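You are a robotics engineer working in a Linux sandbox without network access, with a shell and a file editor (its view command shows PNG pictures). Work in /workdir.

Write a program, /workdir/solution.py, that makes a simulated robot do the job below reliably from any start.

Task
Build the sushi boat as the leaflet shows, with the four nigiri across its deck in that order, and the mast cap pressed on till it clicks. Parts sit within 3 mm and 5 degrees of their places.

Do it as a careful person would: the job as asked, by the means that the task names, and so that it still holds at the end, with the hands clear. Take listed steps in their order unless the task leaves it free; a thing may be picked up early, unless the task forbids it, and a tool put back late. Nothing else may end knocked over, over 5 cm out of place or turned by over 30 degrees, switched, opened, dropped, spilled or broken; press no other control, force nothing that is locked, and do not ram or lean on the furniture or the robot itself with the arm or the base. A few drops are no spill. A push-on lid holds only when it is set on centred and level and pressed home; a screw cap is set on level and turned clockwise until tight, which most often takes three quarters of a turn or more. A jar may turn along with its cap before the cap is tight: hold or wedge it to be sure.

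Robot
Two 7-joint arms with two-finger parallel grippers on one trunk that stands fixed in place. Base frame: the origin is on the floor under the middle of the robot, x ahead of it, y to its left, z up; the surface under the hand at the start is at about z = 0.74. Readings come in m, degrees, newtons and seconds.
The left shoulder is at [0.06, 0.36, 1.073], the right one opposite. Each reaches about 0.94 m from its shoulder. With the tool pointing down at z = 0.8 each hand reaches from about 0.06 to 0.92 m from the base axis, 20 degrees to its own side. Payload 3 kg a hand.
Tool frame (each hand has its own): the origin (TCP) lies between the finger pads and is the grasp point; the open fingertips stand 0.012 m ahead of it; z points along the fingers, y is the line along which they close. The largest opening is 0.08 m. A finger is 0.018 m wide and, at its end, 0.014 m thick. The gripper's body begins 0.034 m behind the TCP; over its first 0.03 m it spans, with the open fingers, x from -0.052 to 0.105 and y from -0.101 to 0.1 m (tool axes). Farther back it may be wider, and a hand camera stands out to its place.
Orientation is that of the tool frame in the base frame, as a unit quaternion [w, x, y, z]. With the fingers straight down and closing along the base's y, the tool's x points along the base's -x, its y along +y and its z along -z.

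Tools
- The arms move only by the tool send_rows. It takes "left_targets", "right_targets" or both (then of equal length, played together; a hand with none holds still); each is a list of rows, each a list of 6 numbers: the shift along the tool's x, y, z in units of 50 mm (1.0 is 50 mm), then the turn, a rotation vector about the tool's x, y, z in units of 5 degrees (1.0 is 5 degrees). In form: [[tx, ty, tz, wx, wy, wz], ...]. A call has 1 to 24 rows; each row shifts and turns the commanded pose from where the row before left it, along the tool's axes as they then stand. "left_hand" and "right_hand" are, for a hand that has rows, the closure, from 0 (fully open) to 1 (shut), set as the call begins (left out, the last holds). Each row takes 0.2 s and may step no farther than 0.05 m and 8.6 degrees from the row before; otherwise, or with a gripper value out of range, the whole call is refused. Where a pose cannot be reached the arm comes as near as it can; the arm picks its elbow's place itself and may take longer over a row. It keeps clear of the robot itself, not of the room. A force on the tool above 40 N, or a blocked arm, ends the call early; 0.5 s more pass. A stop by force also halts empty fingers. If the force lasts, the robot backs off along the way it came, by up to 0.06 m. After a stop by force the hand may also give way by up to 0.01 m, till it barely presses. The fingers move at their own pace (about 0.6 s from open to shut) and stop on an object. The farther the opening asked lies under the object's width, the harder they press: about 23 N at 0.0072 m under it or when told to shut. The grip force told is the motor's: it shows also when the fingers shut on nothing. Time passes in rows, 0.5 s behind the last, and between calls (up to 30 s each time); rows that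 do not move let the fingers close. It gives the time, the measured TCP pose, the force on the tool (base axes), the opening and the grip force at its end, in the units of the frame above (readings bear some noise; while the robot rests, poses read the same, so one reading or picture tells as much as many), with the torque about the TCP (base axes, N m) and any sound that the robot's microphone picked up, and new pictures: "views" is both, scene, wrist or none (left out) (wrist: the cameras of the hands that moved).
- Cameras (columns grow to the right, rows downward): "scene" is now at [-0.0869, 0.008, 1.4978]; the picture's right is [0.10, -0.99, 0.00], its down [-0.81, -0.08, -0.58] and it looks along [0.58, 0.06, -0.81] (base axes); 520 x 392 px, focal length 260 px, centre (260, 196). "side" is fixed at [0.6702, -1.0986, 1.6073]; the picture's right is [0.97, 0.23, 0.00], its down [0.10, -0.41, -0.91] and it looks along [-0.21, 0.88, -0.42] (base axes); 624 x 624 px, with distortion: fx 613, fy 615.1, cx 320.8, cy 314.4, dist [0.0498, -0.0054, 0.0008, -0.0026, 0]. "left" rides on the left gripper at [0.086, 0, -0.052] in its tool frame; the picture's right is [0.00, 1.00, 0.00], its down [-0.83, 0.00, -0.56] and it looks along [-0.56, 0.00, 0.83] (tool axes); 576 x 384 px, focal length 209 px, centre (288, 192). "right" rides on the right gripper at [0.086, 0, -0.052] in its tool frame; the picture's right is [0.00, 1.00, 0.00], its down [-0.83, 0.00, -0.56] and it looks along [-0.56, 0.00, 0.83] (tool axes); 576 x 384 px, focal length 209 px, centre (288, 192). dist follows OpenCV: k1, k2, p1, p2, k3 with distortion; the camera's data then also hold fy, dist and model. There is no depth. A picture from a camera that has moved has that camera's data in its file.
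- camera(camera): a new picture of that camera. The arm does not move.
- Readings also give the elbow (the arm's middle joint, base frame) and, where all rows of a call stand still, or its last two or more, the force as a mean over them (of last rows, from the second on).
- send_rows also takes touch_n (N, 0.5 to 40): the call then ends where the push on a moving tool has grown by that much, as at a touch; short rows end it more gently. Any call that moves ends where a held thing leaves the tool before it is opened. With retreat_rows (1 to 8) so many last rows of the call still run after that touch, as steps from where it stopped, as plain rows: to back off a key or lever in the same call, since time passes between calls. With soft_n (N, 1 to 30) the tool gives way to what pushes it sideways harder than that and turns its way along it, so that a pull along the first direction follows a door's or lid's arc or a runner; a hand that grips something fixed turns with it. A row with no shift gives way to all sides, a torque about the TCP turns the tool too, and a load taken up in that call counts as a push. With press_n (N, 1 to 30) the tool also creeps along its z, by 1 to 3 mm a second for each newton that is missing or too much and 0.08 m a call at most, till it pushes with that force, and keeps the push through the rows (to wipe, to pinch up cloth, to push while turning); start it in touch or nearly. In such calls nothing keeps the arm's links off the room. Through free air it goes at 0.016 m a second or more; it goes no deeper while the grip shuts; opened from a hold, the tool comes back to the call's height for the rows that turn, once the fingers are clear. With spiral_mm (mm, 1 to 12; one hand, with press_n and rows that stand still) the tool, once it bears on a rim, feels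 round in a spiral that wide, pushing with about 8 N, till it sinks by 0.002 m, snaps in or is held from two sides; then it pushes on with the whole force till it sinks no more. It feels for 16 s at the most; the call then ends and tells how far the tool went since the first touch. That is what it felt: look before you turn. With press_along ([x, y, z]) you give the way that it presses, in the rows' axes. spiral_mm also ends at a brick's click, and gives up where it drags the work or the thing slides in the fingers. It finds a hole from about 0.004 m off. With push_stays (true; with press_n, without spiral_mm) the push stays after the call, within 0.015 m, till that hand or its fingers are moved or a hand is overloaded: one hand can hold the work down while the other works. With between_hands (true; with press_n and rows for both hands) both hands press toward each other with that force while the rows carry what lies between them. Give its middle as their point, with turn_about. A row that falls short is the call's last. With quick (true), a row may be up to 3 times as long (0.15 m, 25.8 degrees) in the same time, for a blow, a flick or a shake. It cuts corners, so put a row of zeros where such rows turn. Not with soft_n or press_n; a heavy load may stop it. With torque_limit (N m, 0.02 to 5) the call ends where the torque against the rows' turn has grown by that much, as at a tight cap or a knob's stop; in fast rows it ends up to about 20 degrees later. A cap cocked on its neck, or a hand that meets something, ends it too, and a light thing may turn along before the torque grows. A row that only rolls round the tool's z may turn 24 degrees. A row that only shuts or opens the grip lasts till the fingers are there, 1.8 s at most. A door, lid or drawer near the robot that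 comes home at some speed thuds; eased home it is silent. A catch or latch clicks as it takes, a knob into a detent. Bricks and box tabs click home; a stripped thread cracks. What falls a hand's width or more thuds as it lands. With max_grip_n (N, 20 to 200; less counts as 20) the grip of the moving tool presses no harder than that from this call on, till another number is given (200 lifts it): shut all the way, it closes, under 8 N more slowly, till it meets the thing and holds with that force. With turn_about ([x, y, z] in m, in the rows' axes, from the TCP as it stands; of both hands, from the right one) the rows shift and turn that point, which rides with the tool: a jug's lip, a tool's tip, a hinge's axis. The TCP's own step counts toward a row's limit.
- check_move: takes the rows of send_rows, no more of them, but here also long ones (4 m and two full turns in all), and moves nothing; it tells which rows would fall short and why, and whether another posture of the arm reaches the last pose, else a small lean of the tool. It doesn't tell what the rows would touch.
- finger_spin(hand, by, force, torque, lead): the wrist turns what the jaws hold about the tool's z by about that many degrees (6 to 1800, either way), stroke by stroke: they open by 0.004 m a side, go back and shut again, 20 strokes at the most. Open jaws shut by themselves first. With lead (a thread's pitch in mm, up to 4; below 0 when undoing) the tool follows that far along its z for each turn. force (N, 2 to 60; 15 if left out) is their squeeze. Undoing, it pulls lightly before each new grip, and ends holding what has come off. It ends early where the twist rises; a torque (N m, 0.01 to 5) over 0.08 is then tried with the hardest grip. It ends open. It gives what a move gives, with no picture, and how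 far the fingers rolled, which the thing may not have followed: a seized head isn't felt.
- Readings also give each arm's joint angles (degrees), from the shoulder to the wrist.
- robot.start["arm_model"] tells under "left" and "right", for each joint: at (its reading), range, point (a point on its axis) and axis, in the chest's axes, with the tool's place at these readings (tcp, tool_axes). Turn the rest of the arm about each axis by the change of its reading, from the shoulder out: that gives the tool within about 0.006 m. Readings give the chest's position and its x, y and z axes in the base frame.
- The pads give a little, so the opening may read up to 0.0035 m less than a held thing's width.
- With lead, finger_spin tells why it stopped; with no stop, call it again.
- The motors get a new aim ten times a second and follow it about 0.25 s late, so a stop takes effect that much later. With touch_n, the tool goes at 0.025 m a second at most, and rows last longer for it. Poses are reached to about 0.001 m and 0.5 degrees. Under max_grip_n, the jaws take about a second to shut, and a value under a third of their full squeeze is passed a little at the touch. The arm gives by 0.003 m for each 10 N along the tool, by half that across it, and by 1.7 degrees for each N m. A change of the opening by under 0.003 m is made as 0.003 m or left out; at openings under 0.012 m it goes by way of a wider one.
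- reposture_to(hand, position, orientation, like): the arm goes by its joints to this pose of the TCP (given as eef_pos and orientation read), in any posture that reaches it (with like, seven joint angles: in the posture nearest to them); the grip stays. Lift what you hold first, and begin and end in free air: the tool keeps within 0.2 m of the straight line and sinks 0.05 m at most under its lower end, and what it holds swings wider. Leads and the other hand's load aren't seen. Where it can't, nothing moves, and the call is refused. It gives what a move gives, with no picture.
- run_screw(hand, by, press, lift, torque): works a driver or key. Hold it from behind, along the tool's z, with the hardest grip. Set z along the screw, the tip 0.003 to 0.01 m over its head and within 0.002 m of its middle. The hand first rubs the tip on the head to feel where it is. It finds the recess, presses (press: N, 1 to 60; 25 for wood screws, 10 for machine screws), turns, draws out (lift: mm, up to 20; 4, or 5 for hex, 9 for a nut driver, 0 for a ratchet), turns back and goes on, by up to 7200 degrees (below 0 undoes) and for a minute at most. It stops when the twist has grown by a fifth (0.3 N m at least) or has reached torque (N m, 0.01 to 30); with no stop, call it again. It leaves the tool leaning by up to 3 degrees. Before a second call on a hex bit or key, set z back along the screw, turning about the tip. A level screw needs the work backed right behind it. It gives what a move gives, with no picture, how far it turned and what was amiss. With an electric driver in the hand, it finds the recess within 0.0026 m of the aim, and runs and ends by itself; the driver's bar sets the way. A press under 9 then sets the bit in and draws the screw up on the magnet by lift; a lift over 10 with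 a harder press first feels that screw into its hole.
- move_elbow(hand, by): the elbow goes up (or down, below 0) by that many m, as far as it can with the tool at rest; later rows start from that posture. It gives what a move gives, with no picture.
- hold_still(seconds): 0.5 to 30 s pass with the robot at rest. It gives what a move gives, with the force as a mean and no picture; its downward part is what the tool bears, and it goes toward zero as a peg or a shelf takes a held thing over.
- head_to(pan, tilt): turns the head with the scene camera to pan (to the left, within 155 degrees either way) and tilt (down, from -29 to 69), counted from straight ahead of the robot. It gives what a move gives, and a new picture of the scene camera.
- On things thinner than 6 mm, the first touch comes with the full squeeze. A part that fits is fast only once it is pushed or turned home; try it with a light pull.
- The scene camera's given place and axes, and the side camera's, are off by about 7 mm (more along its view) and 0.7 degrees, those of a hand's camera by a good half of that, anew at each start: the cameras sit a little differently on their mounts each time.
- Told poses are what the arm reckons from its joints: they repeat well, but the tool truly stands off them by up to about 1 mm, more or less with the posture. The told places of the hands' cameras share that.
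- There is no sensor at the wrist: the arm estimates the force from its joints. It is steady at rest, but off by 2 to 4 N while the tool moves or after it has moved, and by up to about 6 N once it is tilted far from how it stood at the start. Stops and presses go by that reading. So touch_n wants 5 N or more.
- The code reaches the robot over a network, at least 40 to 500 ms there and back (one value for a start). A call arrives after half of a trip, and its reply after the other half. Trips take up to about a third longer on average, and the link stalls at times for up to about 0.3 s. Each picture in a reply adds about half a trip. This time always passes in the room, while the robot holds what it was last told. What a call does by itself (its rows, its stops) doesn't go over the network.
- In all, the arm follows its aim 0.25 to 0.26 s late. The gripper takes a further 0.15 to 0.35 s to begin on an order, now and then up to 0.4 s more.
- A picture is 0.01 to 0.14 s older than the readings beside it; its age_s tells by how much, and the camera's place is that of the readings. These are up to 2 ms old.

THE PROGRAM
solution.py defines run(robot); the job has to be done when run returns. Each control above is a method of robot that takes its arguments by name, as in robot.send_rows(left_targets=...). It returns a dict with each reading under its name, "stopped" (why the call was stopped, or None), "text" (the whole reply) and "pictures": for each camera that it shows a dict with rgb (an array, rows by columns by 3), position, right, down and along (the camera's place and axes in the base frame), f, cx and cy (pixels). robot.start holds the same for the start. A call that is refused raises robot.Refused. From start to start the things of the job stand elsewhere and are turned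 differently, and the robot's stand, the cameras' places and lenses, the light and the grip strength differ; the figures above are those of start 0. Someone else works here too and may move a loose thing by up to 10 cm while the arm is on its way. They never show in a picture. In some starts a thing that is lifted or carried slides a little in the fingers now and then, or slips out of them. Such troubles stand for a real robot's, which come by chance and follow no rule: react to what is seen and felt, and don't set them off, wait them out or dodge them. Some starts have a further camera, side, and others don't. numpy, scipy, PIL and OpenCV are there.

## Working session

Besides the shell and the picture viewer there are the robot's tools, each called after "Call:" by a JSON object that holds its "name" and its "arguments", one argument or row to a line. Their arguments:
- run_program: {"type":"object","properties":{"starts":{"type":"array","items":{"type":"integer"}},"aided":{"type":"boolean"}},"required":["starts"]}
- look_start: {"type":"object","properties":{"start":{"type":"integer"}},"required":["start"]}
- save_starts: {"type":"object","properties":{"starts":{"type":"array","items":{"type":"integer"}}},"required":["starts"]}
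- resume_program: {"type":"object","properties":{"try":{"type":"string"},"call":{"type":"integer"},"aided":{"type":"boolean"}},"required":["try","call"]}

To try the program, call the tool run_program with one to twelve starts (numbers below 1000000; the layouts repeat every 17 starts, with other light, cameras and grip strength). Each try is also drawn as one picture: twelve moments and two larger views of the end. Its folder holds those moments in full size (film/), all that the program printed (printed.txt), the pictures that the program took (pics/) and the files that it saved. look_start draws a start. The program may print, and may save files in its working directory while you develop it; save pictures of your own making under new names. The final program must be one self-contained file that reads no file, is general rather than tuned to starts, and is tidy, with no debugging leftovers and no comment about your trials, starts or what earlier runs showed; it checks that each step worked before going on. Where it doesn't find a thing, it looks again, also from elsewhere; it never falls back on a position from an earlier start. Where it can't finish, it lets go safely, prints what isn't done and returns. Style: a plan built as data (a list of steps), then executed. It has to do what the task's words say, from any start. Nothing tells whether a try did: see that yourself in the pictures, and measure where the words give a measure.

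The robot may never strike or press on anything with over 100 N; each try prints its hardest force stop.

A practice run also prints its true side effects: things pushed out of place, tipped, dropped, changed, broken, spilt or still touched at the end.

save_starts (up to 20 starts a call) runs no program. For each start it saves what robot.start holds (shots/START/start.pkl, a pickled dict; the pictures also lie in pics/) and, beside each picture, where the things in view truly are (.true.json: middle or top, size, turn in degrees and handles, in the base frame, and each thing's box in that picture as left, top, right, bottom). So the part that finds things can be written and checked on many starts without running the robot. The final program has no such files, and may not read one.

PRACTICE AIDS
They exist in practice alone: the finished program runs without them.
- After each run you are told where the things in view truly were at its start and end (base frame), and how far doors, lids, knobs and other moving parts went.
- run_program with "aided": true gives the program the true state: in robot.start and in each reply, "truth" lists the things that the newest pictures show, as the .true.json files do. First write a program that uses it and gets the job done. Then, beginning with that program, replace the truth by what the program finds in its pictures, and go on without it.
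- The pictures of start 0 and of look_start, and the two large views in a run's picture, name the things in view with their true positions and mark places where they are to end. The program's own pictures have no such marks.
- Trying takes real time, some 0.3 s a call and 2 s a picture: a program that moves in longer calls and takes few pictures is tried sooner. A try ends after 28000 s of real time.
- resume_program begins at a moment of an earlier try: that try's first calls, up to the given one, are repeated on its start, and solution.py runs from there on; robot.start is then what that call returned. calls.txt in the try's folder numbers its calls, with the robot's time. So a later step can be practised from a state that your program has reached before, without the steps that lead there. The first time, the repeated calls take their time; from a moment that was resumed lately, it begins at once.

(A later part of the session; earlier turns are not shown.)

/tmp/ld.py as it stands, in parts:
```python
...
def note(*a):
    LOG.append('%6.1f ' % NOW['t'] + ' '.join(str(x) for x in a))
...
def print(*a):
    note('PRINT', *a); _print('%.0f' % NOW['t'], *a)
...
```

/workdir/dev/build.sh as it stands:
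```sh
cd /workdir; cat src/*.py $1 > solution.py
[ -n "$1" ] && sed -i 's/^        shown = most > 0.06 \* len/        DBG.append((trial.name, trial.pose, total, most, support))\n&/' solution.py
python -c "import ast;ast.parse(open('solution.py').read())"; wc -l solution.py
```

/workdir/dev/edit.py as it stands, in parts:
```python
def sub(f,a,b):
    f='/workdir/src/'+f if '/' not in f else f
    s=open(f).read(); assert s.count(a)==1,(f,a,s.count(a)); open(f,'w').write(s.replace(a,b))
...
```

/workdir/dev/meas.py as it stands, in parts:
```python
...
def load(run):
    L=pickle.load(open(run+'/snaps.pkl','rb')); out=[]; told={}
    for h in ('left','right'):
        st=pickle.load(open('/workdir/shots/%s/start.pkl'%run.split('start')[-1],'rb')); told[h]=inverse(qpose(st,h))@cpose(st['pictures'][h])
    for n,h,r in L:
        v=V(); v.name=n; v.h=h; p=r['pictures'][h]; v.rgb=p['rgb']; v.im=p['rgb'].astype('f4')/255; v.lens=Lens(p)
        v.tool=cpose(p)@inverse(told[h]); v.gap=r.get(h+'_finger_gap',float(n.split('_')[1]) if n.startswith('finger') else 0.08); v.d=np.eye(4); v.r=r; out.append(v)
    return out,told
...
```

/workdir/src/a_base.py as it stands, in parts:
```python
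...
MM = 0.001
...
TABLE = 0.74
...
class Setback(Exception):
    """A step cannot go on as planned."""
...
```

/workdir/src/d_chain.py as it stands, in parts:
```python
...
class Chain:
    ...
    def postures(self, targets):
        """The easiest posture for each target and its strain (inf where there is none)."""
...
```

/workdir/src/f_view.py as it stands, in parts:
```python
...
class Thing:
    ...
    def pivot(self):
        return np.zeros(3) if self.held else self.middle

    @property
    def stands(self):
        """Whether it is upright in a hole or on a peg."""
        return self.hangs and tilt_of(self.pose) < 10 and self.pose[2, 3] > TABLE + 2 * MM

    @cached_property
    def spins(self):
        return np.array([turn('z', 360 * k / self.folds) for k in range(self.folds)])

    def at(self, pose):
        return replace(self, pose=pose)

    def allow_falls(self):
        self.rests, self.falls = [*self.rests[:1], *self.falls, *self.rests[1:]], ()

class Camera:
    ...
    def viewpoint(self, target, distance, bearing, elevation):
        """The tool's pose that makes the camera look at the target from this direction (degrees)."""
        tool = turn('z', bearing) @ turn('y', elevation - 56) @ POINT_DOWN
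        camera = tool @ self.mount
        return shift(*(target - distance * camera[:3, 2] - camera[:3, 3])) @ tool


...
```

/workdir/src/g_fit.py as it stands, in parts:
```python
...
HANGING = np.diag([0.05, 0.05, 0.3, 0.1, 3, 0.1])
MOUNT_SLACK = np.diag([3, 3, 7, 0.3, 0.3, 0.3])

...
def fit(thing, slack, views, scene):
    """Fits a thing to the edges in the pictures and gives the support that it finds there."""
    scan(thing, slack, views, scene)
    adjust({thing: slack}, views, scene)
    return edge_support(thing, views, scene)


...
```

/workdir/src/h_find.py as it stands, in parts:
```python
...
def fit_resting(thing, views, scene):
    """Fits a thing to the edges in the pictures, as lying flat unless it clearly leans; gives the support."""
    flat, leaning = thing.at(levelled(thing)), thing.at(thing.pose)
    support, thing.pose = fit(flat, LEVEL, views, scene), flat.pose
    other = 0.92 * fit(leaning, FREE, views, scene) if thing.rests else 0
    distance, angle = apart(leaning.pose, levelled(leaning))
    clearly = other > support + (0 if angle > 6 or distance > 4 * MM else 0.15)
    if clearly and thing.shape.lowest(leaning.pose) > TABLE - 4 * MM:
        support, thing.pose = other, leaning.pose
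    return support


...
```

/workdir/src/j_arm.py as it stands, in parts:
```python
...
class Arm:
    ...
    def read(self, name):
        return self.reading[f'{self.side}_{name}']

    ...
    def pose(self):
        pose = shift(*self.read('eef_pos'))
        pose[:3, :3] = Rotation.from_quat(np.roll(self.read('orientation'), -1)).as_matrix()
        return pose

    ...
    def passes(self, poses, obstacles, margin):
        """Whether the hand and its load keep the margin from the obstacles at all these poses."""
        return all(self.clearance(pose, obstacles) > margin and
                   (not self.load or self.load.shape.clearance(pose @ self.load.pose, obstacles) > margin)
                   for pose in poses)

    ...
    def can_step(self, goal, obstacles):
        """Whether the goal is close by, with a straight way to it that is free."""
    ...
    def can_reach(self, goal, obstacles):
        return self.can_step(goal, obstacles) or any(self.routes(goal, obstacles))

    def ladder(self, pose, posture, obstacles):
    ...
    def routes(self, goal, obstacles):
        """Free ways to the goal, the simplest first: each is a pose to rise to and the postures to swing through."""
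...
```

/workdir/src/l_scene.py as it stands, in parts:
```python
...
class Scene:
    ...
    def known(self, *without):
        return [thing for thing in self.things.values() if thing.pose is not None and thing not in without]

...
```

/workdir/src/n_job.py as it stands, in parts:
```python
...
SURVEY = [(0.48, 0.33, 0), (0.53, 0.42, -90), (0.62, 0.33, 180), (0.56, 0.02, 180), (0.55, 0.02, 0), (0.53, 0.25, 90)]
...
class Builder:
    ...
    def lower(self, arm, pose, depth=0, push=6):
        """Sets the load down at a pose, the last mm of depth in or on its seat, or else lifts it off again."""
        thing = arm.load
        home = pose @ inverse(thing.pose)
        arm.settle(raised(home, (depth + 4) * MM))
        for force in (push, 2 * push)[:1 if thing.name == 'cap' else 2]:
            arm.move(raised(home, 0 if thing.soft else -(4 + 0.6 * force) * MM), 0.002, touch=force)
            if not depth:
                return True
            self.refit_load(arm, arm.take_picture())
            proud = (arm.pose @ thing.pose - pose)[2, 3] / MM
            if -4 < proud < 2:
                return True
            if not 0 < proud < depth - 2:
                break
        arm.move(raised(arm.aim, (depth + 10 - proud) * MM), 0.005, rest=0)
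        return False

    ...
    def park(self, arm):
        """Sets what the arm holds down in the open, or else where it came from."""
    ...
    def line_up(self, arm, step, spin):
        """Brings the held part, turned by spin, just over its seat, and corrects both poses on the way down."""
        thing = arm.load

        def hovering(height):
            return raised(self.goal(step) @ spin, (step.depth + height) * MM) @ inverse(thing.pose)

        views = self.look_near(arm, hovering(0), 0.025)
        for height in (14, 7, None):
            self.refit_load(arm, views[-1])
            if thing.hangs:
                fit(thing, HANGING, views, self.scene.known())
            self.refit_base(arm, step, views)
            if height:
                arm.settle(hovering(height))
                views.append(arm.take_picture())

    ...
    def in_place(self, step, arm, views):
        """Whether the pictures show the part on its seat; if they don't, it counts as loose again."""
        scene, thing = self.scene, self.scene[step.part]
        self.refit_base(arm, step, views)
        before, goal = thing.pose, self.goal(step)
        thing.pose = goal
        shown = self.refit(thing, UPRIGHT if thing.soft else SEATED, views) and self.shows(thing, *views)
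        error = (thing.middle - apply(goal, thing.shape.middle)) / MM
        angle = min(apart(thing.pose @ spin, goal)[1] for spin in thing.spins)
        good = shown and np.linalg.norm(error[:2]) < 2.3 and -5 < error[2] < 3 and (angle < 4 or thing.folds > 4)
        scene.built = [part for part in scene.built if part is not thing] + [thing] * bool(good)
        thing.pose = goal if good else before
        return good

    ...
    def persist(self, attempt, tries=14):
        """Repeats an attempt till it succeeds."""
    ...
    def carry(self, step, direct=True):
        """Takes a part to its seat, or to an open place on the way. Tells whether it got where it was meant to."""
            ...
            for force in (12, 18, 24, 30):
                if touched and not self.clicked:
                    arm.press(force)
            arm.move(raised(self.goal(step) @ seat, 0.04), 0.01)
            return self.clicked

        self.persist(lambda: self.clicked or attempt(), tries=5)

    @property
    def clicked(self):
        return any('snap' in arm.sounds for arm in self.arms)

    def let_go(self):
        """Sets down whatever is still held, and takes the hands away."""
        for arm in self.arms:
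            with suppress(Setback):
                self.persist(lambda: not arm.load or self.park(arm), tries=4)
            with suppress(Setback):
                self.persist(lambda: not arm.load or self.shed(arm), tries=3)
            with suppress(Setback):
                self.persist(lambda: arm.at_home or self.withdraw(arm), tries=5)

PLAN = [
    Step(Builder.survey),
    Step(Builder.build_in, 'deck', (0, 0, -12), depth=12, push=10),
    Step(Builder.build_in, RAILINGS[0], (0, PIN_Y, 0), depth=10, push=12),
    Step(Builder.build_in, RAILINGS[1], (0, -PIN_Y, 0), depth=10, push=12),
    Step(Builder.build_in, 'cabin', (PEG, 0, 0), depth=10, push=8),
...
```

View /workdir/v/d.png

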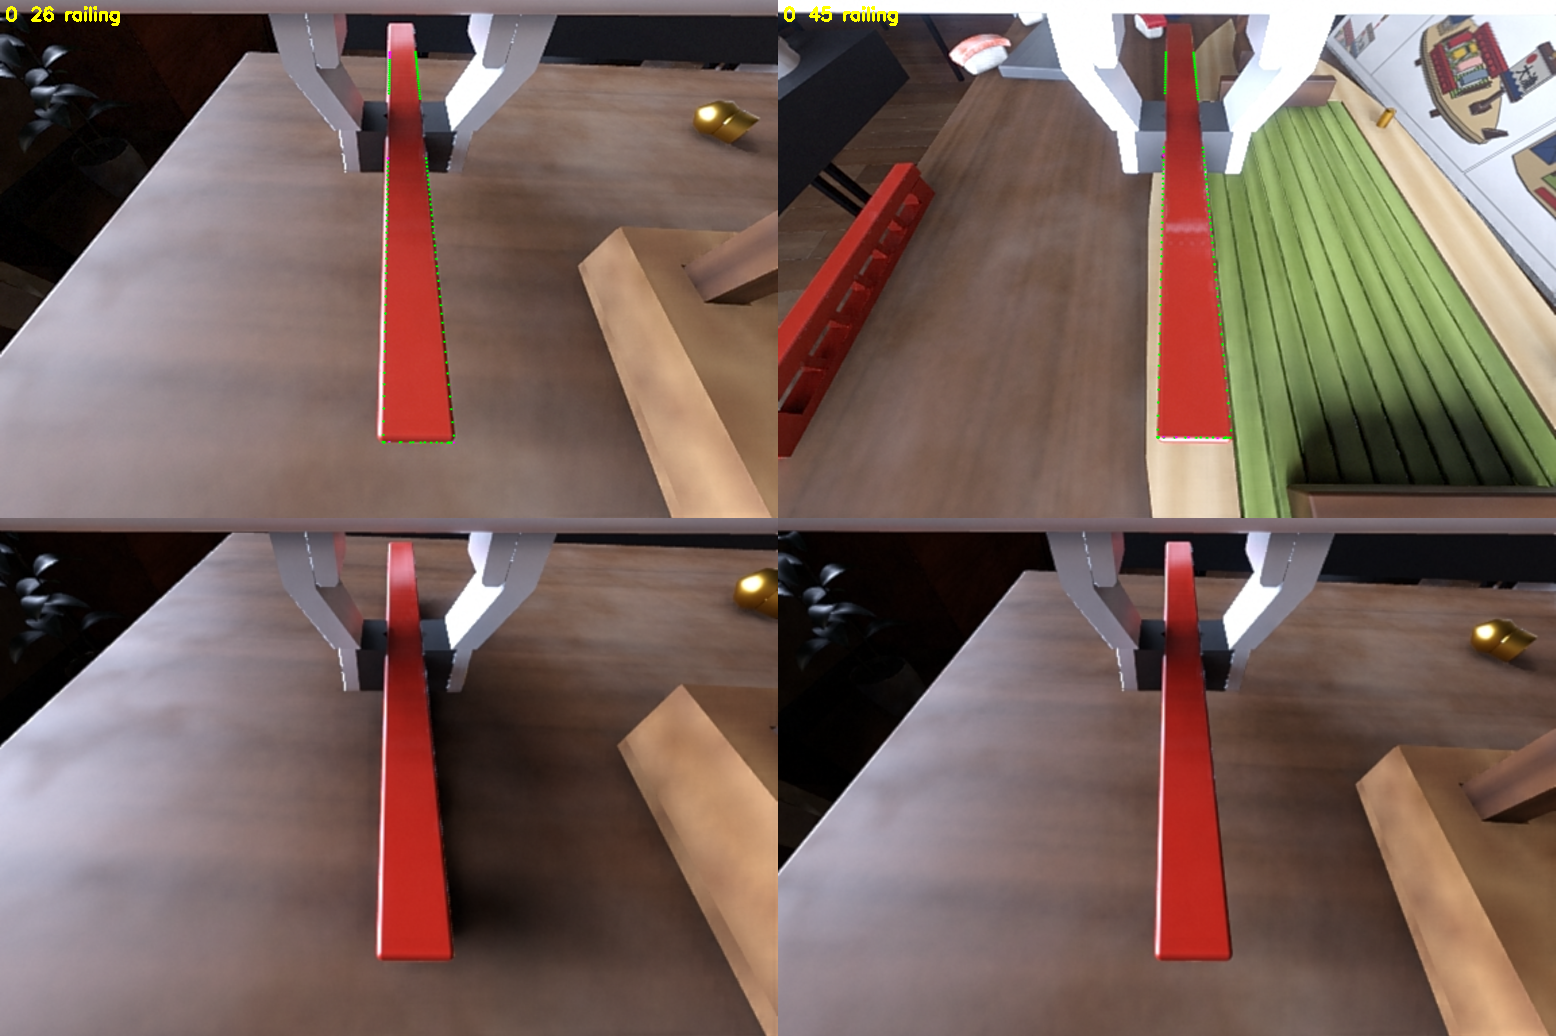

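```bash
cd /workdir; export OMP_NUM_THREADS=1 OPENBLAS_NUM_THREADS=1
python - <<'E'
exec(open('dev/edit.py').read())
sub('f_view.py','''    @cached_property
    def spins(self):''','''    @property
    def round(self):
        return self.folds > 4

    @cached_property
    def spins(self):''')
sub('n_job.py',"(angle < 4 or thing.folds > 4)","(angle < 4 or thing.round)")
sub('g_fit.py',"MOUNT_SLACK =","ROLLING = np.diag([0.3, 0.3, 0.3, 0.03, 0.03, 4])\nMOUNT_SLACK =")
sub('n_job.py',"""            if thing.hangs:
                fit(thing, HANGING, views, self.scene.known())
""","""            if thing.hangs or thing.round:
                fit(thing, HANGING if thing.hangs else ROLLING, views, self.scene.known())
""")
sub('h_find.py',"""    clearly = other > support + (0 if angle > 6 or distance > 4 * MM else 0.15)
""","""    askew = (angle > 6 or distance > 4 * MM) and not thing.round
    clearly = other > support + (0 if askew else 0.15)
""")
sub('n_job.py',"""            if -4 < proud < 2:
                return True
""","""            if (-4 if thing.hangs or thing.round else -10) < proud < 2:  # a slim thing can sink beside its seat
                return True
""")
sub('j_arm.py',"""        return self.can_step(goal, obstacles) or any(self.routes(goal, obstacles))
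""","""        \"\"\"Whether the arm gets to the goal with ease, and has room there.\"\"\"
        if self.can_step(goal, obstacles):
            return True
        easy = self.passes([goal], obstacles, 6 * MM) and self.chain.postures([goal])[1][0] < 4
        return easy and any(self.routes(goal, obstacles))
""")
E
cat > dev/q34.py <<'E'
exec(open('/workdir/dev/lib.py').read())
D=pickle.load(open('/workdir/data/s5.pkl','rb'))
class Rb: start=D['start']
b=Builder(Rb)
for arm in b.arms:
  for d in (0.36,0.42,0.33):
    print(arm.side,d,arm.chain.postures([arm.camera.viewpoint(np.array((x,arm.outward*y,TABLE)),d,arm.outward*be,70) for x,y,be in SURVEY])[1])
E
python dev/q34.py; grep -n "round(" src/f_view.py src/h_find.py | head
```

```text
left 0.36 [0.   0.01 0.   0.   0.   0.04]
left 0.42 [0.   0.01 0.   0.   0.   0.16]
left 0.33 [0.   0.01 0.   0.   0.   0.02]
right 0.36 [0.   0.01 0.   0.   0.   0.04]
right 0.42 [0.   0.01 0.   0.   0.   0.16]
right 0.33 [0.   0.01 0.   0.   0.   0.02]
src/f_view.py:35:    def round(self):
src/f_view.py:66:        self.hand = Thing('hand', hand_shape(round(opening / MM) - 1, 3, whole=False), shift(z=MM), held=True)
src/f_view.py:97:        return cv2.convexHull(np.round(pixels).astype(np.int32))
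```

```bash
cd /workdir; export OMP_NUM_THREADS=1 OPENBLAS_NUM_THREADS=1
cat > dev/mend.py <<'E'


# ---- practice of rare paths (development only)
_inspect, _insert, _build_in = Builder.inspect, Builder.insert, Builder.build_in
PRACTICE = {}
def _pick(b):
    if not PRACTICE:
        g = np.random.default_rng(int(abs(b.scene['hull'].pose[0, 3]) * 1e6))
        PRACTICE.update(mend=str(g.choice(['tuna', 'omelette', 'prawn', 'mackerel', 'mackerel', 'roof', 'railing'])), sail=g.random() < 0.4, hull=g.random() < 0.4)
        print('practice', PRACTICE)
    return PRACTICE
def _insp(b, step):
    name = _pick(b).pop('mend', None) if step is PLAN[-1] else None
    if name:
        st = next(s for s in PLAN if s.part == name); t = b.scene[name]; goal = t.pose
        b.scene.built = [p for p in b.scene.built if p is not t]
        real = b.in_place; b.in_place = lambda *a: False
        try:
            b.persist(lambda: b.carry(st, direct=False), tries=4)
        except Setback as e:
            print('practice removal failed', e)
        del b.in_place
        note('DEV removed', name); t.pose = goal; b.scene.built.append(t)
    _inspect(b, step)
def _ins(b, arm, step):
    if step.part == 'sail' and _pick(b).pop('sail', None):
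        b.park(arm); raise Setback('practice: sail parked')
    _insert(b, arm, step)
Builder.insert = _ins
PLAN[-1].action = _insp
_insp.__name__ = 'inspect'
E
cat dev/log.py dev/mend.py > /tmp/ld.py; bash dev/build.sh /tmp/ld.py; timeout 550 python dev/paper.py 0.1 0.05 0 12
```

```text
2431 solution.py
0 L0 ok picks 18 cpu97 move railing; drop railing t90; pull railing; move railing; relay; move other railing; 
   WHY look_near left from [0.5  0.21 0.9 ] [23, 3, -5, 145, 0, 32, -161] to [0.27 0.4  0.81] [0, 0, 0, 0, 0, 0, 0] inf  ; [found no free way]
12 L12 ok picks 16 cpu114 move tuna; drop sail t90; pull sail; relay
```

Call:
{"name": "run_program", "arguments": {
  "starts": [137,138,139,143,145,147,150,151],
  "aided": true
}}

```text
start 137: the program ran to its end; ended at 1572 s after 823 calls; force stops 0; side effects: none; picture: runs/046_start137/film.png
truly, at the start (base frame, m): boat hull middle [0.557, 0.006, 0.782], turned -89.0 degrees; bamboo deck middle [0.379, -0.004, 0.754], turned -87.0 degrees; boat cabin middle [0.543, 0.298, 0.763], turned -140.0 degrees; cabin roof middle [0.445, 0.477, 0.756], turned 3.0 degrees; boat railing middle [0.487, -0.403, 0.752], turned -176.0 degrees; boat railing middle [0.395, -0.258, 0.752], turned -84.0 degrees; boat mast middle [0.525, -0.335, 0.834], turned -90.0 degrees; boat sail middle [0.61, -0.297, 0.809], turned -90.0 degrees; tuna nigiri middle [0.513, 0.484, 0.753], turned -160.0 degrees; mackerel nigiri middle [0.648, 0.378, 0.753], turned 49.0 degrees; mast cap middle [0.67, -0.373, 0.749], turned -160.0 degrees; sushi boat leaflet middle [0.838, 0.042, 0.873], turned -91.0 degrees; sushi slate middle [0.413, 0.283, 0.746], turned -89.0 degrees
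truly, at the end (base frame, m): boat hull middle [0.558, 0.006, 0.782], turned -89.0 degrees; bamboo deck middle [0.557, 0.053, 0.794], turned 91.0 degrees; boat cabin middle [0.553, 0.201, 0.815], turned 91.0 degrees; cabin roof middle [0.553, 0.201, 0.846], turned 91.0 degrees; boat railing middle [0.496, 0.051, 0.804], turned 91.0 degrees; boat railing middle [0.618, 0.054, 0.804], turned -89.0 degrees; boat mast middle [0.56, -0.108, 0.87], turned -89.0 degrees; boat sail middle [0.559, -0.108, 0.903], turned -89.0 degrees; tuna nigiri middle [0.555, 0.123, 0.805], turned -89.0 degrees; omelette nigiri middle [0.556, 0.075, 0.805], turned 91.0 degrees; prawn nigiri middle [0.557, 0.029, 0.805], turned 91.0 degrees; mackerel nigiri middle [0.558, -0.018, 0.805], turned -89.0 degrees; mast cap middle [0.56, -0.108, 0.965], turned 67.0 degrees; sushi slate middle [0.413, 0.283, 0.746], turned -89.0 degrees
1006 practice {'mend': 'prawn', 'sail': False, 'hull': True}
1412 moved: prawn 203 at 1412.2
cpu 201 s, 235 pictures

start 138: the program ran to its end; ended at 1556 s after 872 calls; force stops 0; side effects: none; picture: runs/046_start138/film.png
truly, at the start (base frame, m): boat hull middle [0.605, 0.024, 0.782], turned -90.0 degrees; bamboo deck middle [0.458, -0.065, 0.754], turned -90.0 degrees; boat cabin middle [0.571, 0.301, 0.763], turned 154.0 degrees; cabin roof middle [0.597, 0.471, 0.756], turned 114.0 degrees; boat railing middle [0.376, -0.298, 0.752], turned 92.0 degrees; boat railing middle [0.482, -0.296, 0.752], turned 82.0 degrees; boat mast middle [0.575, -0.335, 0.834], turned -90.0 degrees; boat sail middle [0.66, -0.297, 0.809], turned -90.0 degrees; tuna nigiri middle [0.641, 0.39, 0.753], turned 1.0 degrees; omelette nigiri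 middle [0.393, 0.44, 0.753], turned -70.0 degrees; prawn nigiri middle [0.393, 0.254, 0.753], turned 176.0 degrees; mackerel nigiri middle [0.664, 0.3, 0.753], turned -16.0 degrees; mast cap middle [0.765, -0.254, 0.749], turned 61.0 degrees; sushi slate middle [0.46, 0.3, 0.746], turned -90.0 degrees; sushi boat leaflet middle [0.897, 0.031, 0.873], turned -95.0 degrees
truly, at the end (base frame, m): boat hull middle [0.605, 0.024, 0.782], turned -90.0 degrees; bamboo deck middle [0.604, 0.07, 0.794], turned -90.0 degrees; boat cabin middle [0.605, 0.218, 0.815], turned -90.0 degrees; cabin roof middle [0.605, 0.218, 0.846], turned 90.0 degrees; boat railing middle [0.543, 0.071, 0.804], turned 90.0 degrees; boat railing middle [0.667, 0.071, 0.804], turned 90.0 degrees; boat mast middle [0.605, -0.09, 0.87], turned -90.0 degrees; boat sail middle [0.604, -0.089, 0.903], turned -90.0 degrees; tuna nigiri middle [0.605, 0.138, 0.805], turned -90.0 degrees; omelette nigiri middle [0.605, 0.094, 0.805], turned -90.0 degrees; prawn nigiri middle [0.605, 0.047, 0.805], turned 90.0 degrees; mackerel nigiri middle [0.606, 0.001, 0.805], turned 90.0 degrees; mast cap middle [0.605, -0.09, 0.965], turned -31.0 degrees; sushi slate middle [0.46, 0.3, 0.746], turned -90.0 degrees
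991 practice {'mend': 'mackerel', 'sail': False, 'hull': True}
1227 Setback: stopped in row 5 (left hand): the held thing left the tool; the commanded pose is now the measured one
1322 moved: mackerel 201 at 1321.5
1366 moved: mackerel 115 at 1366.5
1416 moved: mackerel 177 at 1415.5
cpu 253 s, 245 pictures

start 139: the program ran to its end; ended at 1607 s after 855 calls; force stops 0; side effects: none; picture: runs/046_start139/film.png
truly, at the start (base frame, m): boat hull middle [0.573, 0.102, 0.782], turned -87.0 degrees; bamboo deck middle [0.415, 0.094, 0.754], turned -93.0 degrees; boat cabin middle [0.535, 0.434, 0.763], turned 68.0 degrees; cabin roof middle [0.566, 0.584, 0.756], turned 101.0 degrees; boat railing middle [0.334, -0.179, 0.752], turned -95.0 degrees; boat railing middle [0.443, -0.124, 0.752], turned -102.0 degrees; boat mast middle [0.525, -0.235, 0.834], turned -90.0 degrees; boat sail middle [0.61, -0.197, 0.809], turned -90.0 degrees; tuna nigiri middle [0.416, 0.559, 0.753], turned -83.0 degrees; omelette nigiri middle [0.639, 0.437, 0.753], turned -18.0 degrees; prawn nigiri middle [0.376, 0.362, 0.765], turned -20.0 degrees; mackerel nigiri middle [0.64, 0.512, 0.753], turned 120.0 degrees; mast cap middle [0.705, -0.161, 0.749], turned 54.0 degrees; sushi slate middle [0.388, 0.406, 0.746], turned -94.0 degrees; sushi boat leaflet middle [0.857, 0.183, 0.873], turned -92.0 degrees
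truly, at the end (base frame, m): boat hull middle [0.573, 0.102, 0.782], turned -86.0 degrees; bamboo deck middle [0.569, 0.149, 0.794], turned -86.0 degrees; boat cabin middle [0.561, 0.296, 0.815], turned -177.0 degrees; cabin roof middle [0.561, 0.296, 0.846], turned -177.0 degrees; boat railing middle [0.632, 0.153, 0.804], turned -86.0 degrees; boat railing middle [0.509, 0.145, 0.804], turned -86.0 degrees; boat mast middle [0.58, -0.012, 0.87], turned -87.0 degrees; boat sail middle [0.579, -0.012, 0.903], turned -87.0 degrees; tuna nigiri middle [0.565, 0.217, 0.805], turned -87.0 degrees; omelette nigiri middle [0.569, 0.172, 0.805], turned -86.0 degrees; prawn nigiri middle [0.572, 0.126, 0.805], turned -86.0 degrees; mackerel nigiri middle [0.574, 0.08, 0.805], turned 94.0 degrees; mast cap middle [0.579, -0.012, 0.965], turned 95.0 degrees; sushi slate middle [0.388, 0.406, 0.746], turned -94.0 degrees
981 practice {'mend': 'tuna', 'sail': False, 'hull': False}
1474 moved: tuna 225 at 1473.8
cpu 220 s, 248 pictures

start 143: the program ran to its end; ended at 1892 s after 927 calls; force stops 0; side effects: none; picture: runs/046_start143/film.png
truly, at the start (base frame, m): boat hull middle [0.592, 0.037, 0.782], turned -95.0 degrees; bamboo deck middle [0.394, 0.028, 0.754], turned -89.0 degrees; boat cabin middle [0.712, 0.322, 0.763], turned 161.0 degrees; cabin roof middle [0.554, 0.405, 0.756], turned -81.0 degrees; boat railing middle [0.388, -0.2, 0.752], turned 94.0 degrees; boat railing middle [0.528, -0.424, 0.752], turned -133.0 degrees; boat mast middle [0.525, -0.335, 0.834], turned -90.0 degrees; boat sail middle [0.61, -0.297, 0.809], turned -90.0 degrees; tuna nigiri middle [0.579, 0.495, 0.753], turned -65.0 degrees; omelette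 nigiri middle [0.395, 0.384, 0.765], turned -79.0 degrees; prawn nigiri middle [0.401, 0.464, 0.753], turned 57.0 degrees; mackerel nigiri middle [0.356, 0.234, 0.753], turned -150.0 degrees; mast cap middle [0.57, -0.225, 0.749], turned 80.0 degrees; sushi slate middle [0.412, 0.299, 0.746], turned -79.0 degrees; sushi boat leaflet middle [0.848, 0.056, 0.873], turned -92.0 degrees
truly, at the end (base frame, m): boat hull middle [0.592, 0.037, 0.782], turned -95.0 degrees; bamboo deck middle [0.595, 0.083, 0.794], turned 85.0 degrees; boat cabin middle [0.608, 0.231, 0.815], turned -5.0 degrees; cabin roof middle [0.607, 0.231, 0.846], turned -95.0 degrees; boat railing middle [0.657, 0.078, 0.804], turned 85.0 degrees; boat railing middle [0.534, 0.088, 0.804], turned -95.0 degrees; boat mast middle [0.582, -0.077, 0.87], turned -95.0 degrees; boat sail middle [0.582, -0.077, 0.903], turned -95.0 degrees; tuna nigiri middle [0.601, 0.152, 0.805], turned -94.0 degrees; omelette nigiri middle [0.597, 0.104, 0.805], turned -95.0 degrees; prawn nigiri middle [0.594, 0.06, 0.805], turned 85.0 degrees; mackerel nigiri middle [0.589, 0.014, 0.805], turned 85.0 degrees; mast cap middle [0.582, -0.077, 0.965], turned -35.0 degrees; sushi slate middle [0.412, 0.299, 0.746], turned -79.0 degrees
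746 moved: prawn 84 at 746.4
1078 practice {'mend': 'omelette', 'sail': False, 'hull': True}
1704 moved: omelette 220 at 1703.8
cpu 244 s, 269 pictures

start 145: the program ran to its end; ended at 1899 s after 896 calls; force stops 0; side effects: none; picture: runs/046_start145/film.png
truly, at the start (base frame, m): boat hull middle [0.508, -0.026, 0.782], turned -92.0 degrees; bamboo deck middle [0.338, -0.013, 0.754], turned -103.0 degrees; boat cabin middle [0.649, 0.39, 0.763], turned -65.0 degrees; cabin roof middle [0.315, 0.415, 0.756], turned -178.0 degrees; boat railing middle [0.303, -0.366, 0.752], turned -76.0 degrees; boat railing middle [0.389, -0.274, 0.752], turned -98.0 degrees; boat mast middle [0.475, -0.385, 0.834], turned -90.0 degrees; boat sail middle [0.56, -0.347, 0.809], turned -90.0 degrees; tuna nigiri middle [0.431, 0.405, 0.753], turned 87.0 degrees; omelette nigiri middle [0.352, 0.198, 0.765], turned 112.0 degrees; prawn nigiri middle [0.283, 0.255, 0.753], turned -168.0 degrees; mackerel nigiri middle [0.598, 0.26, 0.753], turned 14.0 degrees; mast cap middle [0.636, 0.034, 0.749], turned -151.0 degrees; sushi boat leaflet middle [0.79, 0.03, 0.873], turned -89.0 degrees; sushi slate middle [0.36, 0.25, 0.746], turned -90.0 degrees
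truly, at the end (base frame, m): boat hull middle [0.508, -0.026, 0.782], turned -93.0 degrees; bamboo deck middle [0.509, 0.02, 0.794], turned 87.0 degrees; boat cabin middle [0.516, 0.167, 0.815], turned -93.0 degrees; cabin roof middle [0.516, 0.167, 0.846], turned 177.0 degrees; boat railing middle [0.449, 0.023, 0.804], turned -93.0 degrees; boat railing middle [0.571, 0.017, 0.804], turned -93.0 degrees; boat mast middle [0.503, -0.14, 0.87], turned 87.0 degrees; boat sail middle [0.503, -0.14, 0.903], turned -93.0 degrees; tuna nigiri middle [0.513, 0.089, 0.805], turned 88.0 degrees; omelette nigiri middle [0.511, 0.042, 0.805], turned 87.0 degrees; prawn nigiri middle [0.509, -0.002, 0.805], turned -93.0 degrees; mackerel nigiri middle [0.506, -0.05, 0.805], turned 88.0 degrees; mast cap middle [0.503, -0.14, 0.965], turned -103.0 degrees; sushi slate middle [0.36, 0.25, 0.746], turned -90.0 degrees
493 moved: roof 83 at 493.1
1162 practice {'mend': 'omelette', 'sail': True, 'hull': True}
1177 Setback: practice: sail parked
1710 moved: omelette 204 at 1710.0
cpu 276 s, 255 pictures

start 147: the program ran to its end; ended at 2182 s after 1093 calls; force stops 0; side effects: none; picture: runs/046_start147/film.png
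truly, at the start (base frame, m): boat hull middle [0.545, -0.039, 0.782], turned -94.0 degrees; bamboo deck middle [0.323, -0.015, 0.754], turned -85.0 degrees; boat cabin middle [0.473, 0.296, 0.763], turned -7.0 degrees; cabin roof middle [0.636, 0.282, 0.756], turned 54.0 degrees; boat railing middle [0.399, -0.284, 0.752], turned -86.0 degrees; boat railing middle [0.341, -0.256, 0.752], turned 80.0 degrees; boat mast middle [0.475, -0.385, 0.834], turned -90.0 degrees; boat sail middle [0.56, -0.347, 0.809], turned -90.0 degrees; tuna nigiri middle [0.339, 0.43, 0.753], turned 43.0 degrees; omelette nigiri middle [0.498, 0.423, 0.753], turned 166.0 degrees; prawn nigiri middle [0.374, 0.143, 0.765], turned 172.0 degrees; mackerel nigiri middle [0.329, 0.178, 0.765], turned -168.0 degrees; mast cap middle [0.462, -0.44, 0.749], turned -44.0 degrees; sushi boat leaflet middle [0.789, -0.007, 0.873], turned -84.0 degrees; sushi slate middle [0.365, 0.26, 0.746], turned -99.0 degrees
truly, at the end (base frame, m): boat hull middle [0.545, -0.039, 0.782], turned -94.0 degrees; bamboo deck middle [0.548, 0.006, 0.794], turned 86.0 degrees; boat cabin middle [0.559, 0.154, 0.815], turned -4.0 degrees; cabin roof middle [0.56, 0.154, 0.846], turned 176.0 degrees; boat railing middle [0.487, 0.011, 0.804], turned -94.0 degrees; boat railing middle [0.609, 0.002, 0.804], turned 86.0 degrees; boat mast middle [0.537, -0.153, 0.87], turned -4.0 degrees; boat sail middle [0.537, -0.154, 0.903], turned -94.0 degrees; tuna nigiri middle [0.553, 0.074, 0.805], turned 86.0 degrees; omelette nigiri middle [0.55, 0.03, 0.805], turned 86.0 degrees; prawn nigiri middle [0.547, -0.017, 0.805], turned -94.0 degrees; mackerel nigiri middle [0.544, -0.062, 0.805], turned -94.0 degrees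; mast cap middle [0.537, -0.153, 0.965], turned -19.0 degrees; sushi slate middle [0.365, 0.26, 0.746], turned -99.0 degrees
660 Setback: the omelette has slipped
696 moved: omelette 96 at 695.7
733 Setback: found no way to grip the omelette
771 Setback: found no way to grip the omelette
794 Setback: found no way to grip the omelette
817 Setback: found no way to grip the omelette
846 Setback: found no way to grip the omelette
878 moved: omelette 19 at 878.2
878 Setback: found no way to grip the omelette
904 Setback: found no way to grip the omelette
973 Setback: found no way to grip the omelette
1118 moved: omelette 303 at 1118.1
1494 practice {'mend': 'mackerel', 'sail': False, 'hull': True}
1588 Setback: stopped in row 5 (right hand): the held thing left the tool; the commanded pose is now the measured one
1800 Setback: the mackerel has slipped
2013 moved: mackerel 205 at 2013.2
cpu 335 s, 317 pictures

start 150: the program ran to its end; ended at 1308 s after 724 calls; force stops 0; side effects: none; picture: runs/046_start150/film.png
truly, at the start (base frame, m): boat hull middle [0.667, 0.007, 0.782], turned -89.0 degrees; bamboo deck middle [0.468, 0.025, 0.754], turned 98.0 degrees; boat cabin middle [0.742, 0.344, 0.763], turned -46.0 degrees; cabin roof middle [0.652, 0.448, 0.756], turned -102.0 degrees; boat railing middle [0.409, -0.261, 0.752], turned -114.0 degrees; boat railing middle [0.502, -0.382, 0.752], turned 80.0 degrees; boat mast middle [0.575, -0.335, 0.834], turned -90.0 degrees; boat sail middle [0.66, -0.297, 0.809], turned -90.0 degrees; tuna nigiri middle [0.386, 0.439, 0.753], turned -159.0 degrees; omelette nigiri middle [0.381, 0.333, 0.753], turned -150.0 degrees; prawn nigiri middle [0.538, 0.299, 0.753], turned 23.0 degrees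; mackerel nigiri middle [0.462, 0.434, 0.76], turned -165.0 degrees; mast cap middle [0.494, -0.25, 0.749], turned -146.0 degrees; sushi slate middle [0.46, 0.3, 0.746], turned -90.0 degrees; sushi boat leaflet middle [0.893, -0.033, 0.873], turned -82.0 degrees
truly, at the end (base frame, m): boat hull middle [0.667, 0.007, 0.782], turned -89.0 degrees; bamboo deck middle [0.667, 0.052, 0.794], turned 91.0 degrees; boat cabin middle [0.666, 0.201, 0.815], turned -180.0 degrees; cabin roof middle [0.666, 0.201, 0.846], turned 0.0 degrees; boat railing middle [0.605, 0.052, 0.804], turned -89.0 degrees; boat railing middle [0.464, 0.056, 0.752], turned 0.0 degrees; boat mast middle [0.668, -0.107, 0.87], turned -90.0 degrees; boat sail middle [0.668, -0.107, 0.903], turned -90.0 degrees; tuna nigiri middle [0.667, 0.121, 0.805], turned 90.0 degrees; omelette nigiri middle [0.667, 0.076, 0.805], turned 91.0 degrees; prawn nigiri middle [0.667, 0.03, 0.805], turned 90.0 degrees; mackerel nigiri middle [0.668, -0.015, 0.805], turned 90.0 degrees; mast cap middle [0.668, -0.107, 0.965], turned 125.0 degrees; sushi slate middle [0.46, 0.3, 0.746], turned -90.0 degrees
429 moved: roof 69 at 428.7
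998 practice {'mend': 'railing', 'sail': False, 'hull': True}
cpu 145 s, 211 pictures

start 151: the program ran to its end; ended at 1693 s after 847 calls; force stops 0; side effects: none; picture: runs/046_start151/film.png
truly, at the start (base frame, m): boat hull middle [0.618, -0.05, 0.782], turned -86.0 degrees; bamboo deck middle [0.443, 0.008, 0.754], turned -78.0 degrees; boat cabin middle [0.582, 0.47, 0.763], turned 164.0 degrees; cabin roof middle [0.68, 0.405, 0.756], turned 6.0 degrees; boat railing middle [0.401, -0.282, 0.752], turned -76.0 degrees; boat railing middle [0.476, -0.291, 0.752], turned -101.0 degrees; boat mast middle [0.575, -0.385, 0.834], turned -90.0 degrees; boat sail middle [0.66, -0.347, 0.809], turned -90.0 degrees; tuna nigiri middle [0.557, 0.231, 0.753], turned -87.0 degrees; omelette nigiri middle [0.428, 0.392, 0.753], turned 126.0 degrees; mackerel nigiri middle [0.422, 0.167, 0.765], turned 70.0 degrees; mast cap middle [0.667, -0.458, 0.749], turned -3.0 degrees; sushi slate middle [0.46, 0.25, 0.746], turned -90.0 degrees; sushi boat leaflet middle [0.861, -0.1, 0.873], turned -81.0 degrees
truly, at the end (base frame, m): boat hull middle [0.618, -0.05, 0.782], turned -86.0 degrees; bamboo deck middle [0.615, -0.004, 0.794], turned 94.0 degrees; boat cabin middle [0.606, 0.144, 0.815], turned -87.0 degrees; cabin roof middle [0.606, 0.144, 0.846], turned 3.0 degrees; boat railing middle [0.553, -0.008, 0.804], turned 94.0 degrees; boat railing middle [0.676, 0.0, 0.804], turned -86.0 degrees; boat mast middle [0.625, -0.164, 0.87], turned -176.0 degrees; boat sail middle [0.625, -0.164, 0.903], turned -86.0 degrees; tuna nigiri middle [0.61, 0.065, 0.805], turned 94.0 degrees; omelette nigiri middle [0.613, 0.019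, 0.805], turned 94.0 degrees; prawn nigiri middle [0.616, -0.027, 0.805], turned 94.0 degrees; mackerel nigiri middle [0.619, -0.072, 0.805], turned 93.0 degrees; mast cap middle [0.625, -0.164, 0.965], turned -30.0 degrees; sushi slate middle [0.46, 0.25, 0.746], turned -90.0 degrees
832 Setback: stopped in row 4 (left hand): the held thing left the tool; the commanded pose is now the measured one
865 Setback: stopped in row 5 (left hand): the held thing left the tool; the commanded pose is now the measured one
1140 practice {'mend': 'mackerel', 'sail': False, 'hull': False}
1394 Setback: stopped in row 4 (left hand): the held thing left the tool; the commanded pose is now the measured one
1519 moved: mackerel 206 at 1518.9
cpu 218 s, 242 pictures
```

```bash
cd /workdir; awk '$1>1170' runs/046_start150/log.txt | cut -c1-170 | tail -42
```

```text
1224.4  #155 railing  held 0.64 err[1.0 1.0 0.7] yaw-0.4 tilt0/2
1224.4   gap11.2 force33.3 in hand [0.3 -0.0 0.4 0.0 -0.0 -0.0]
1224.4 PARK railing
1232.8  #156 railing  held 0.46 err[1.2 -0.4 0.4] yaw0.1 tilt0/2
1238.1   touch [0.1 0.3 8.2] F [-0.4 -1.1 -0.2] [-1.9 -0.7 1.6]
1238.1   lowered True pecks 1 at [-0.1 -0.4 0.6 -0.1 0.1 0.0]
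1238.1 RELEASE railing F [-1.9 -0.7 1.6]
1242.2 DEV removed railing
1242.2 INSPECT call 697
1271.3  #157 hull  0.86>0.95  [1.0 -0.1 0.4 0.1 -0.2 -0.1] err[0.4 0.1 0.5] yaw-0.6 tilt0/0
1271.3  #158 mackerel  0.46>0.52  [0.6 0.8 0.0 -0.0 0.0 -0.5] err[0.1 -0.1 0.1] yaw-0.1 tilt0/0
1271.3   shows True v206 0.52 col0.169
1271.3 IN PLACE mackerel
1271.3  #159 hull  0.96>0.96  [0.0 -0.0 0.4 0.1 -0.2 -0.0] err[0.5 0.1 0.5] yaw-0.6 tilt0/0
1271.3  #160 prawn  0.62>0.75  [0.3 0.7 0.1 -0.0 0.0 -0.3] err[0.5 0.7 0.2] yaw0.1 tilt0/0
1271.3   shows True v206 0.75 col0.189
1271.3 IN PLACE prawn
1271.3  #161 hull  0.96>0.96  [0.0 -0.0 0.4 0.1 -0.2 -0.0] err[0.5 0.1 0.4] yaw-0.6 tilt0/0
1271.3  #162 omelette  0.50>0.54  [0.6 -0.1 0.2 -0.0 0.0 0.5] err[0.5 -0.1 0.7] yaw-0.1 tilt0/0
1271.3   shows True v206 0.54 col0.191
1271.3 IN PLACE omelette
1271.3  #163 hull  0.96>0.96  [0.0 -0.0 0.4 0.1 -0.2 0.0] err[0.5 0.1 0.4] yaw-0.6 tilt0/0
1271.3  #164 tuna  0.62>0.68  [0.5 -0.2 0.1 -0.0 0.0 0.0] err[0.0 0.8 0.4] yaw0.4 tilt0/0
1271.3   shows True v206 0.68 col0.216
1271.3 IN PLACE tuna
1271.3  #165 hull  0.96>0.96  [0.0 -0.0 0.4 0.1 -0.2 -0.0] err[0.5 0.1 0.4] yaw-0.6 tilt0/0
1271.3  #166 roof  0.39>0.59  [0.8 1.3 -1.3 -0.1 0.2 -0.3] err[0.7 1.3 -0.0] yaw0.1 tilt0/0
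1271.3   shows True v206 0.59 col0.194
1271.3 IN PLACE roof
1271.3  #167 hull  0.96>0.96  [-0.0 0.0 0.4 0.1 -0.2 0.0] err[0.5 0.1 0.4] yaw-0.6 tilt0/0
1271.3  #168 other railing  0.83>0.93  [0.2 0.1 -1.2 0.1 0.1 0.0] err[0.6 0.7 -0.4] yaw-0.6 tilt0/0
1271.3   shows True v206 0.93 col0.138
1271.3 IN PLACE other railing
1271.3  #169 hull  0.96>0.96  [-0.0 0.0 0.4 0.1 -0.2 -0.0] err[0.5 0.1 0.4] yaw-0.6 tilt0/0
1271.3  #170 railing  0.20>0.42  [-7.5 -0.7 -1.0 1.1 -0.3 -0.0] err[116.2 0.7 0.1] yaw-0.6 tilt1/0
1271.3   shows False v206 0.42 col0.000
1271.3 NOT IN PLACE railing
1300.3  #171 hull  0.90>0.94  [0.1 0.1 0.3 0.1 0.0 0.0] err[0.5 0.2 0.4] yaw-0.6 tilt0/0
1300.3  #172 railing  0.43>0.52  [0.1 -0.5 -1.1 0.4 0.1 -0.3] err[123.9 1.1 -0.2] yaw-0.8 tilt1/0
1300.3   shows True v210 0.52 col-0.001
1300.3 IN PLACE railing
1300.3 UNDONE []
```

```bash
cd /workdir; awk '$1>630 && $1<1130' runs/046_start147/log.txt | cut -c1-170 | egrep -v "#[0-9]* hull|shows" | head -80
```

```text
 638.6   squeezed 59.5/1.2
 642.9  #80 omelette  held 0.69 err[-0.1 -0.6 0.1] yaw0.4 tilt0/0
 642.9   gap59.5 force1.4 in hand [-0.0 -0.3 0.0 0.0 -0.0 -0.0]
 642.9 INSERT omelette call 345
 660.2  #81 omelette ASKEW gap58.9 held 0.20 err[51.3 -392.7 76.9] yaw-79.0 tilt0/0
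 660.2 PRINT Setback: the omelette has slipped
 660.2 RECOVER
 664.1  #82 omelette ASKEW gap58.9 held 0.22 err[51.3 -392.7 76.9] yaw-79.0 tilt0/0
 664.1 SHED omelette gap58.9
 671.0 SEARCH omelette
 695.7  #83 spot omelette 4 views ratio0.48 sup0.45 moved96 err[72.8 -299.7 46.7] yaw13.5 tilt130/0
 695.7 PRINT moved: omelette 96 at 695.7
 695.7 SEARCH omelette
 732.9  #84 spot omelette 4 views ratio0.51 sup0.40 moved8 err[67.2 -301.4 52.7] yaw-14.7 tilt90/0
 732.9 PULL OUT omelette call 389
 732.9 PRINT Setback: found no way to grip the omelette
 732.9 RECOVER
 732.9 SEARCH omelette
 770.9  #85 spot omelette 4 views ratio0.80 sup0.40 moved3 err[64.6 -300.4 52.4] yaw30.2 tilt90/0
 770.9 PULL OUT omelette call 401
 770.9 PRINT Setback: found no way to grip the omelette
 770.9 RECOVER
 770.9 SEARCH omelette
 793.9  #86 spot omelette 3 views ratio0.69 sup0.38 moved8 err[58.6 -294.9 52.8] yaw48.4 tilt158/0
 793.9 PULL OUT omelette call 410
 793.9 PRINT Setback: found no way to grip the omelette
 793.9 RECOVER
 793.9 SEARCH omelette
 816.6  #87 spot omelette 3 views ratio0.65 sup0.41 moved7 err[65.4 -296.2 54.5] yaw41.0 tilt148/0
 816.6 PULL OUT omelette call 419
 816.6 PRINT Setback: found no way to grip the omelette
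 816.6 RECOVER
 816.6 SEARCH omelette
 845.9  #88 spot omelette 4 views ratio0.75 sup0.44 moved4 err[64.9 -296.3 58.2] yaw23.0 tilt143/0
 845.9 PULL OUT omelette call 431
 845.9 PRINT Setback: found no way to grip the omelette
 845.9 RECOVER
 845.9 SEARCH omelette
 878.2  #89 spot omelette 4 views ratio0.84 sup0.34 moved19 err[46.9 -295.1 51.7] yaw-66.8 tilt101/0
 878.2 PRINT moved: omelette 19 at 878.2
 878.2 PULL OUT omelette call 443
 878.2 PRINT Setback: found no way to grip the omelette
 878.2 RECOVER
 878.2 SEARCH omelette
 903.7  #90 spot omelette 3 views ratio0.84 sup0.38 moved10 err[54.6 -296.6 58.4] yaw-73.6 tilt106/0
 903.7 PULL OUT omelette call 452
 903.7 PRINT Setback: found no way to grip the omelette
 917.3 INSPECT call 454
 942.8  #92 tuna  0.66>0.68  [-0.1 -0.7 -0.4 -0.0 -0.0 0.1] err[0.7 0.6 -0.1] yaw-0.1 tilt0/0
 942.8 IN PLACE tuna
 942.8  #94 roof  0.74>0.70  [0.2 0.6 -0.7 -0.5 -0.2 -0.2] err[-0.2 0.7 0.4] yaw-0.4 tilt0/0
 942.8 IN PLACE roof
 942.8  #96 other railing  0.72>0.84  [-0.5 0.0 -1.5 0.4 0.8 0.2] err[-0.2 0.1 -0.5] yaw0.0 tilt1/0
 942.8 IN PLACE other railing
 942.8  #98 railing  0.75>0.88  [-0.3 -0.0 -1.3 0.1 -0.5 0.2] err[0.9 -1.0 -0.4] yaw-0.0 tilt1/0
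 942.8 IN PLACE railing
 942.8 UNDONE []
 942.8 SEARCH omelette
 973.3  #99 spot omelette 4 views ratio0.82 sup0.49 moved7 err[56.6 -293.3 52.3] yaw-79.5 tilt107/0
 973.3 PULL OUT omelette call 478
 973.3 PRINT Setback: found no way to grip the omelette
 973.3 RECOVER
 973.3 SEARCH omelette
 997.6  #100 spot omelette 3 views NOT FOUND
1033.9  #101 spot omelette 4 views NOT FOUND
1118.1  #102 spot omelette 16 views ratio0.84 sup0.71 moved303 err[0.6 -0.5 1.0] yaw-0.4 tilt0/0
1118.1 PRINT moved: omelette 303 at 1118.1
1118.1 APPROACH omelette left cost0.0 w60 open78 lean0 [-0.0 0.0 17.3] call 542
```

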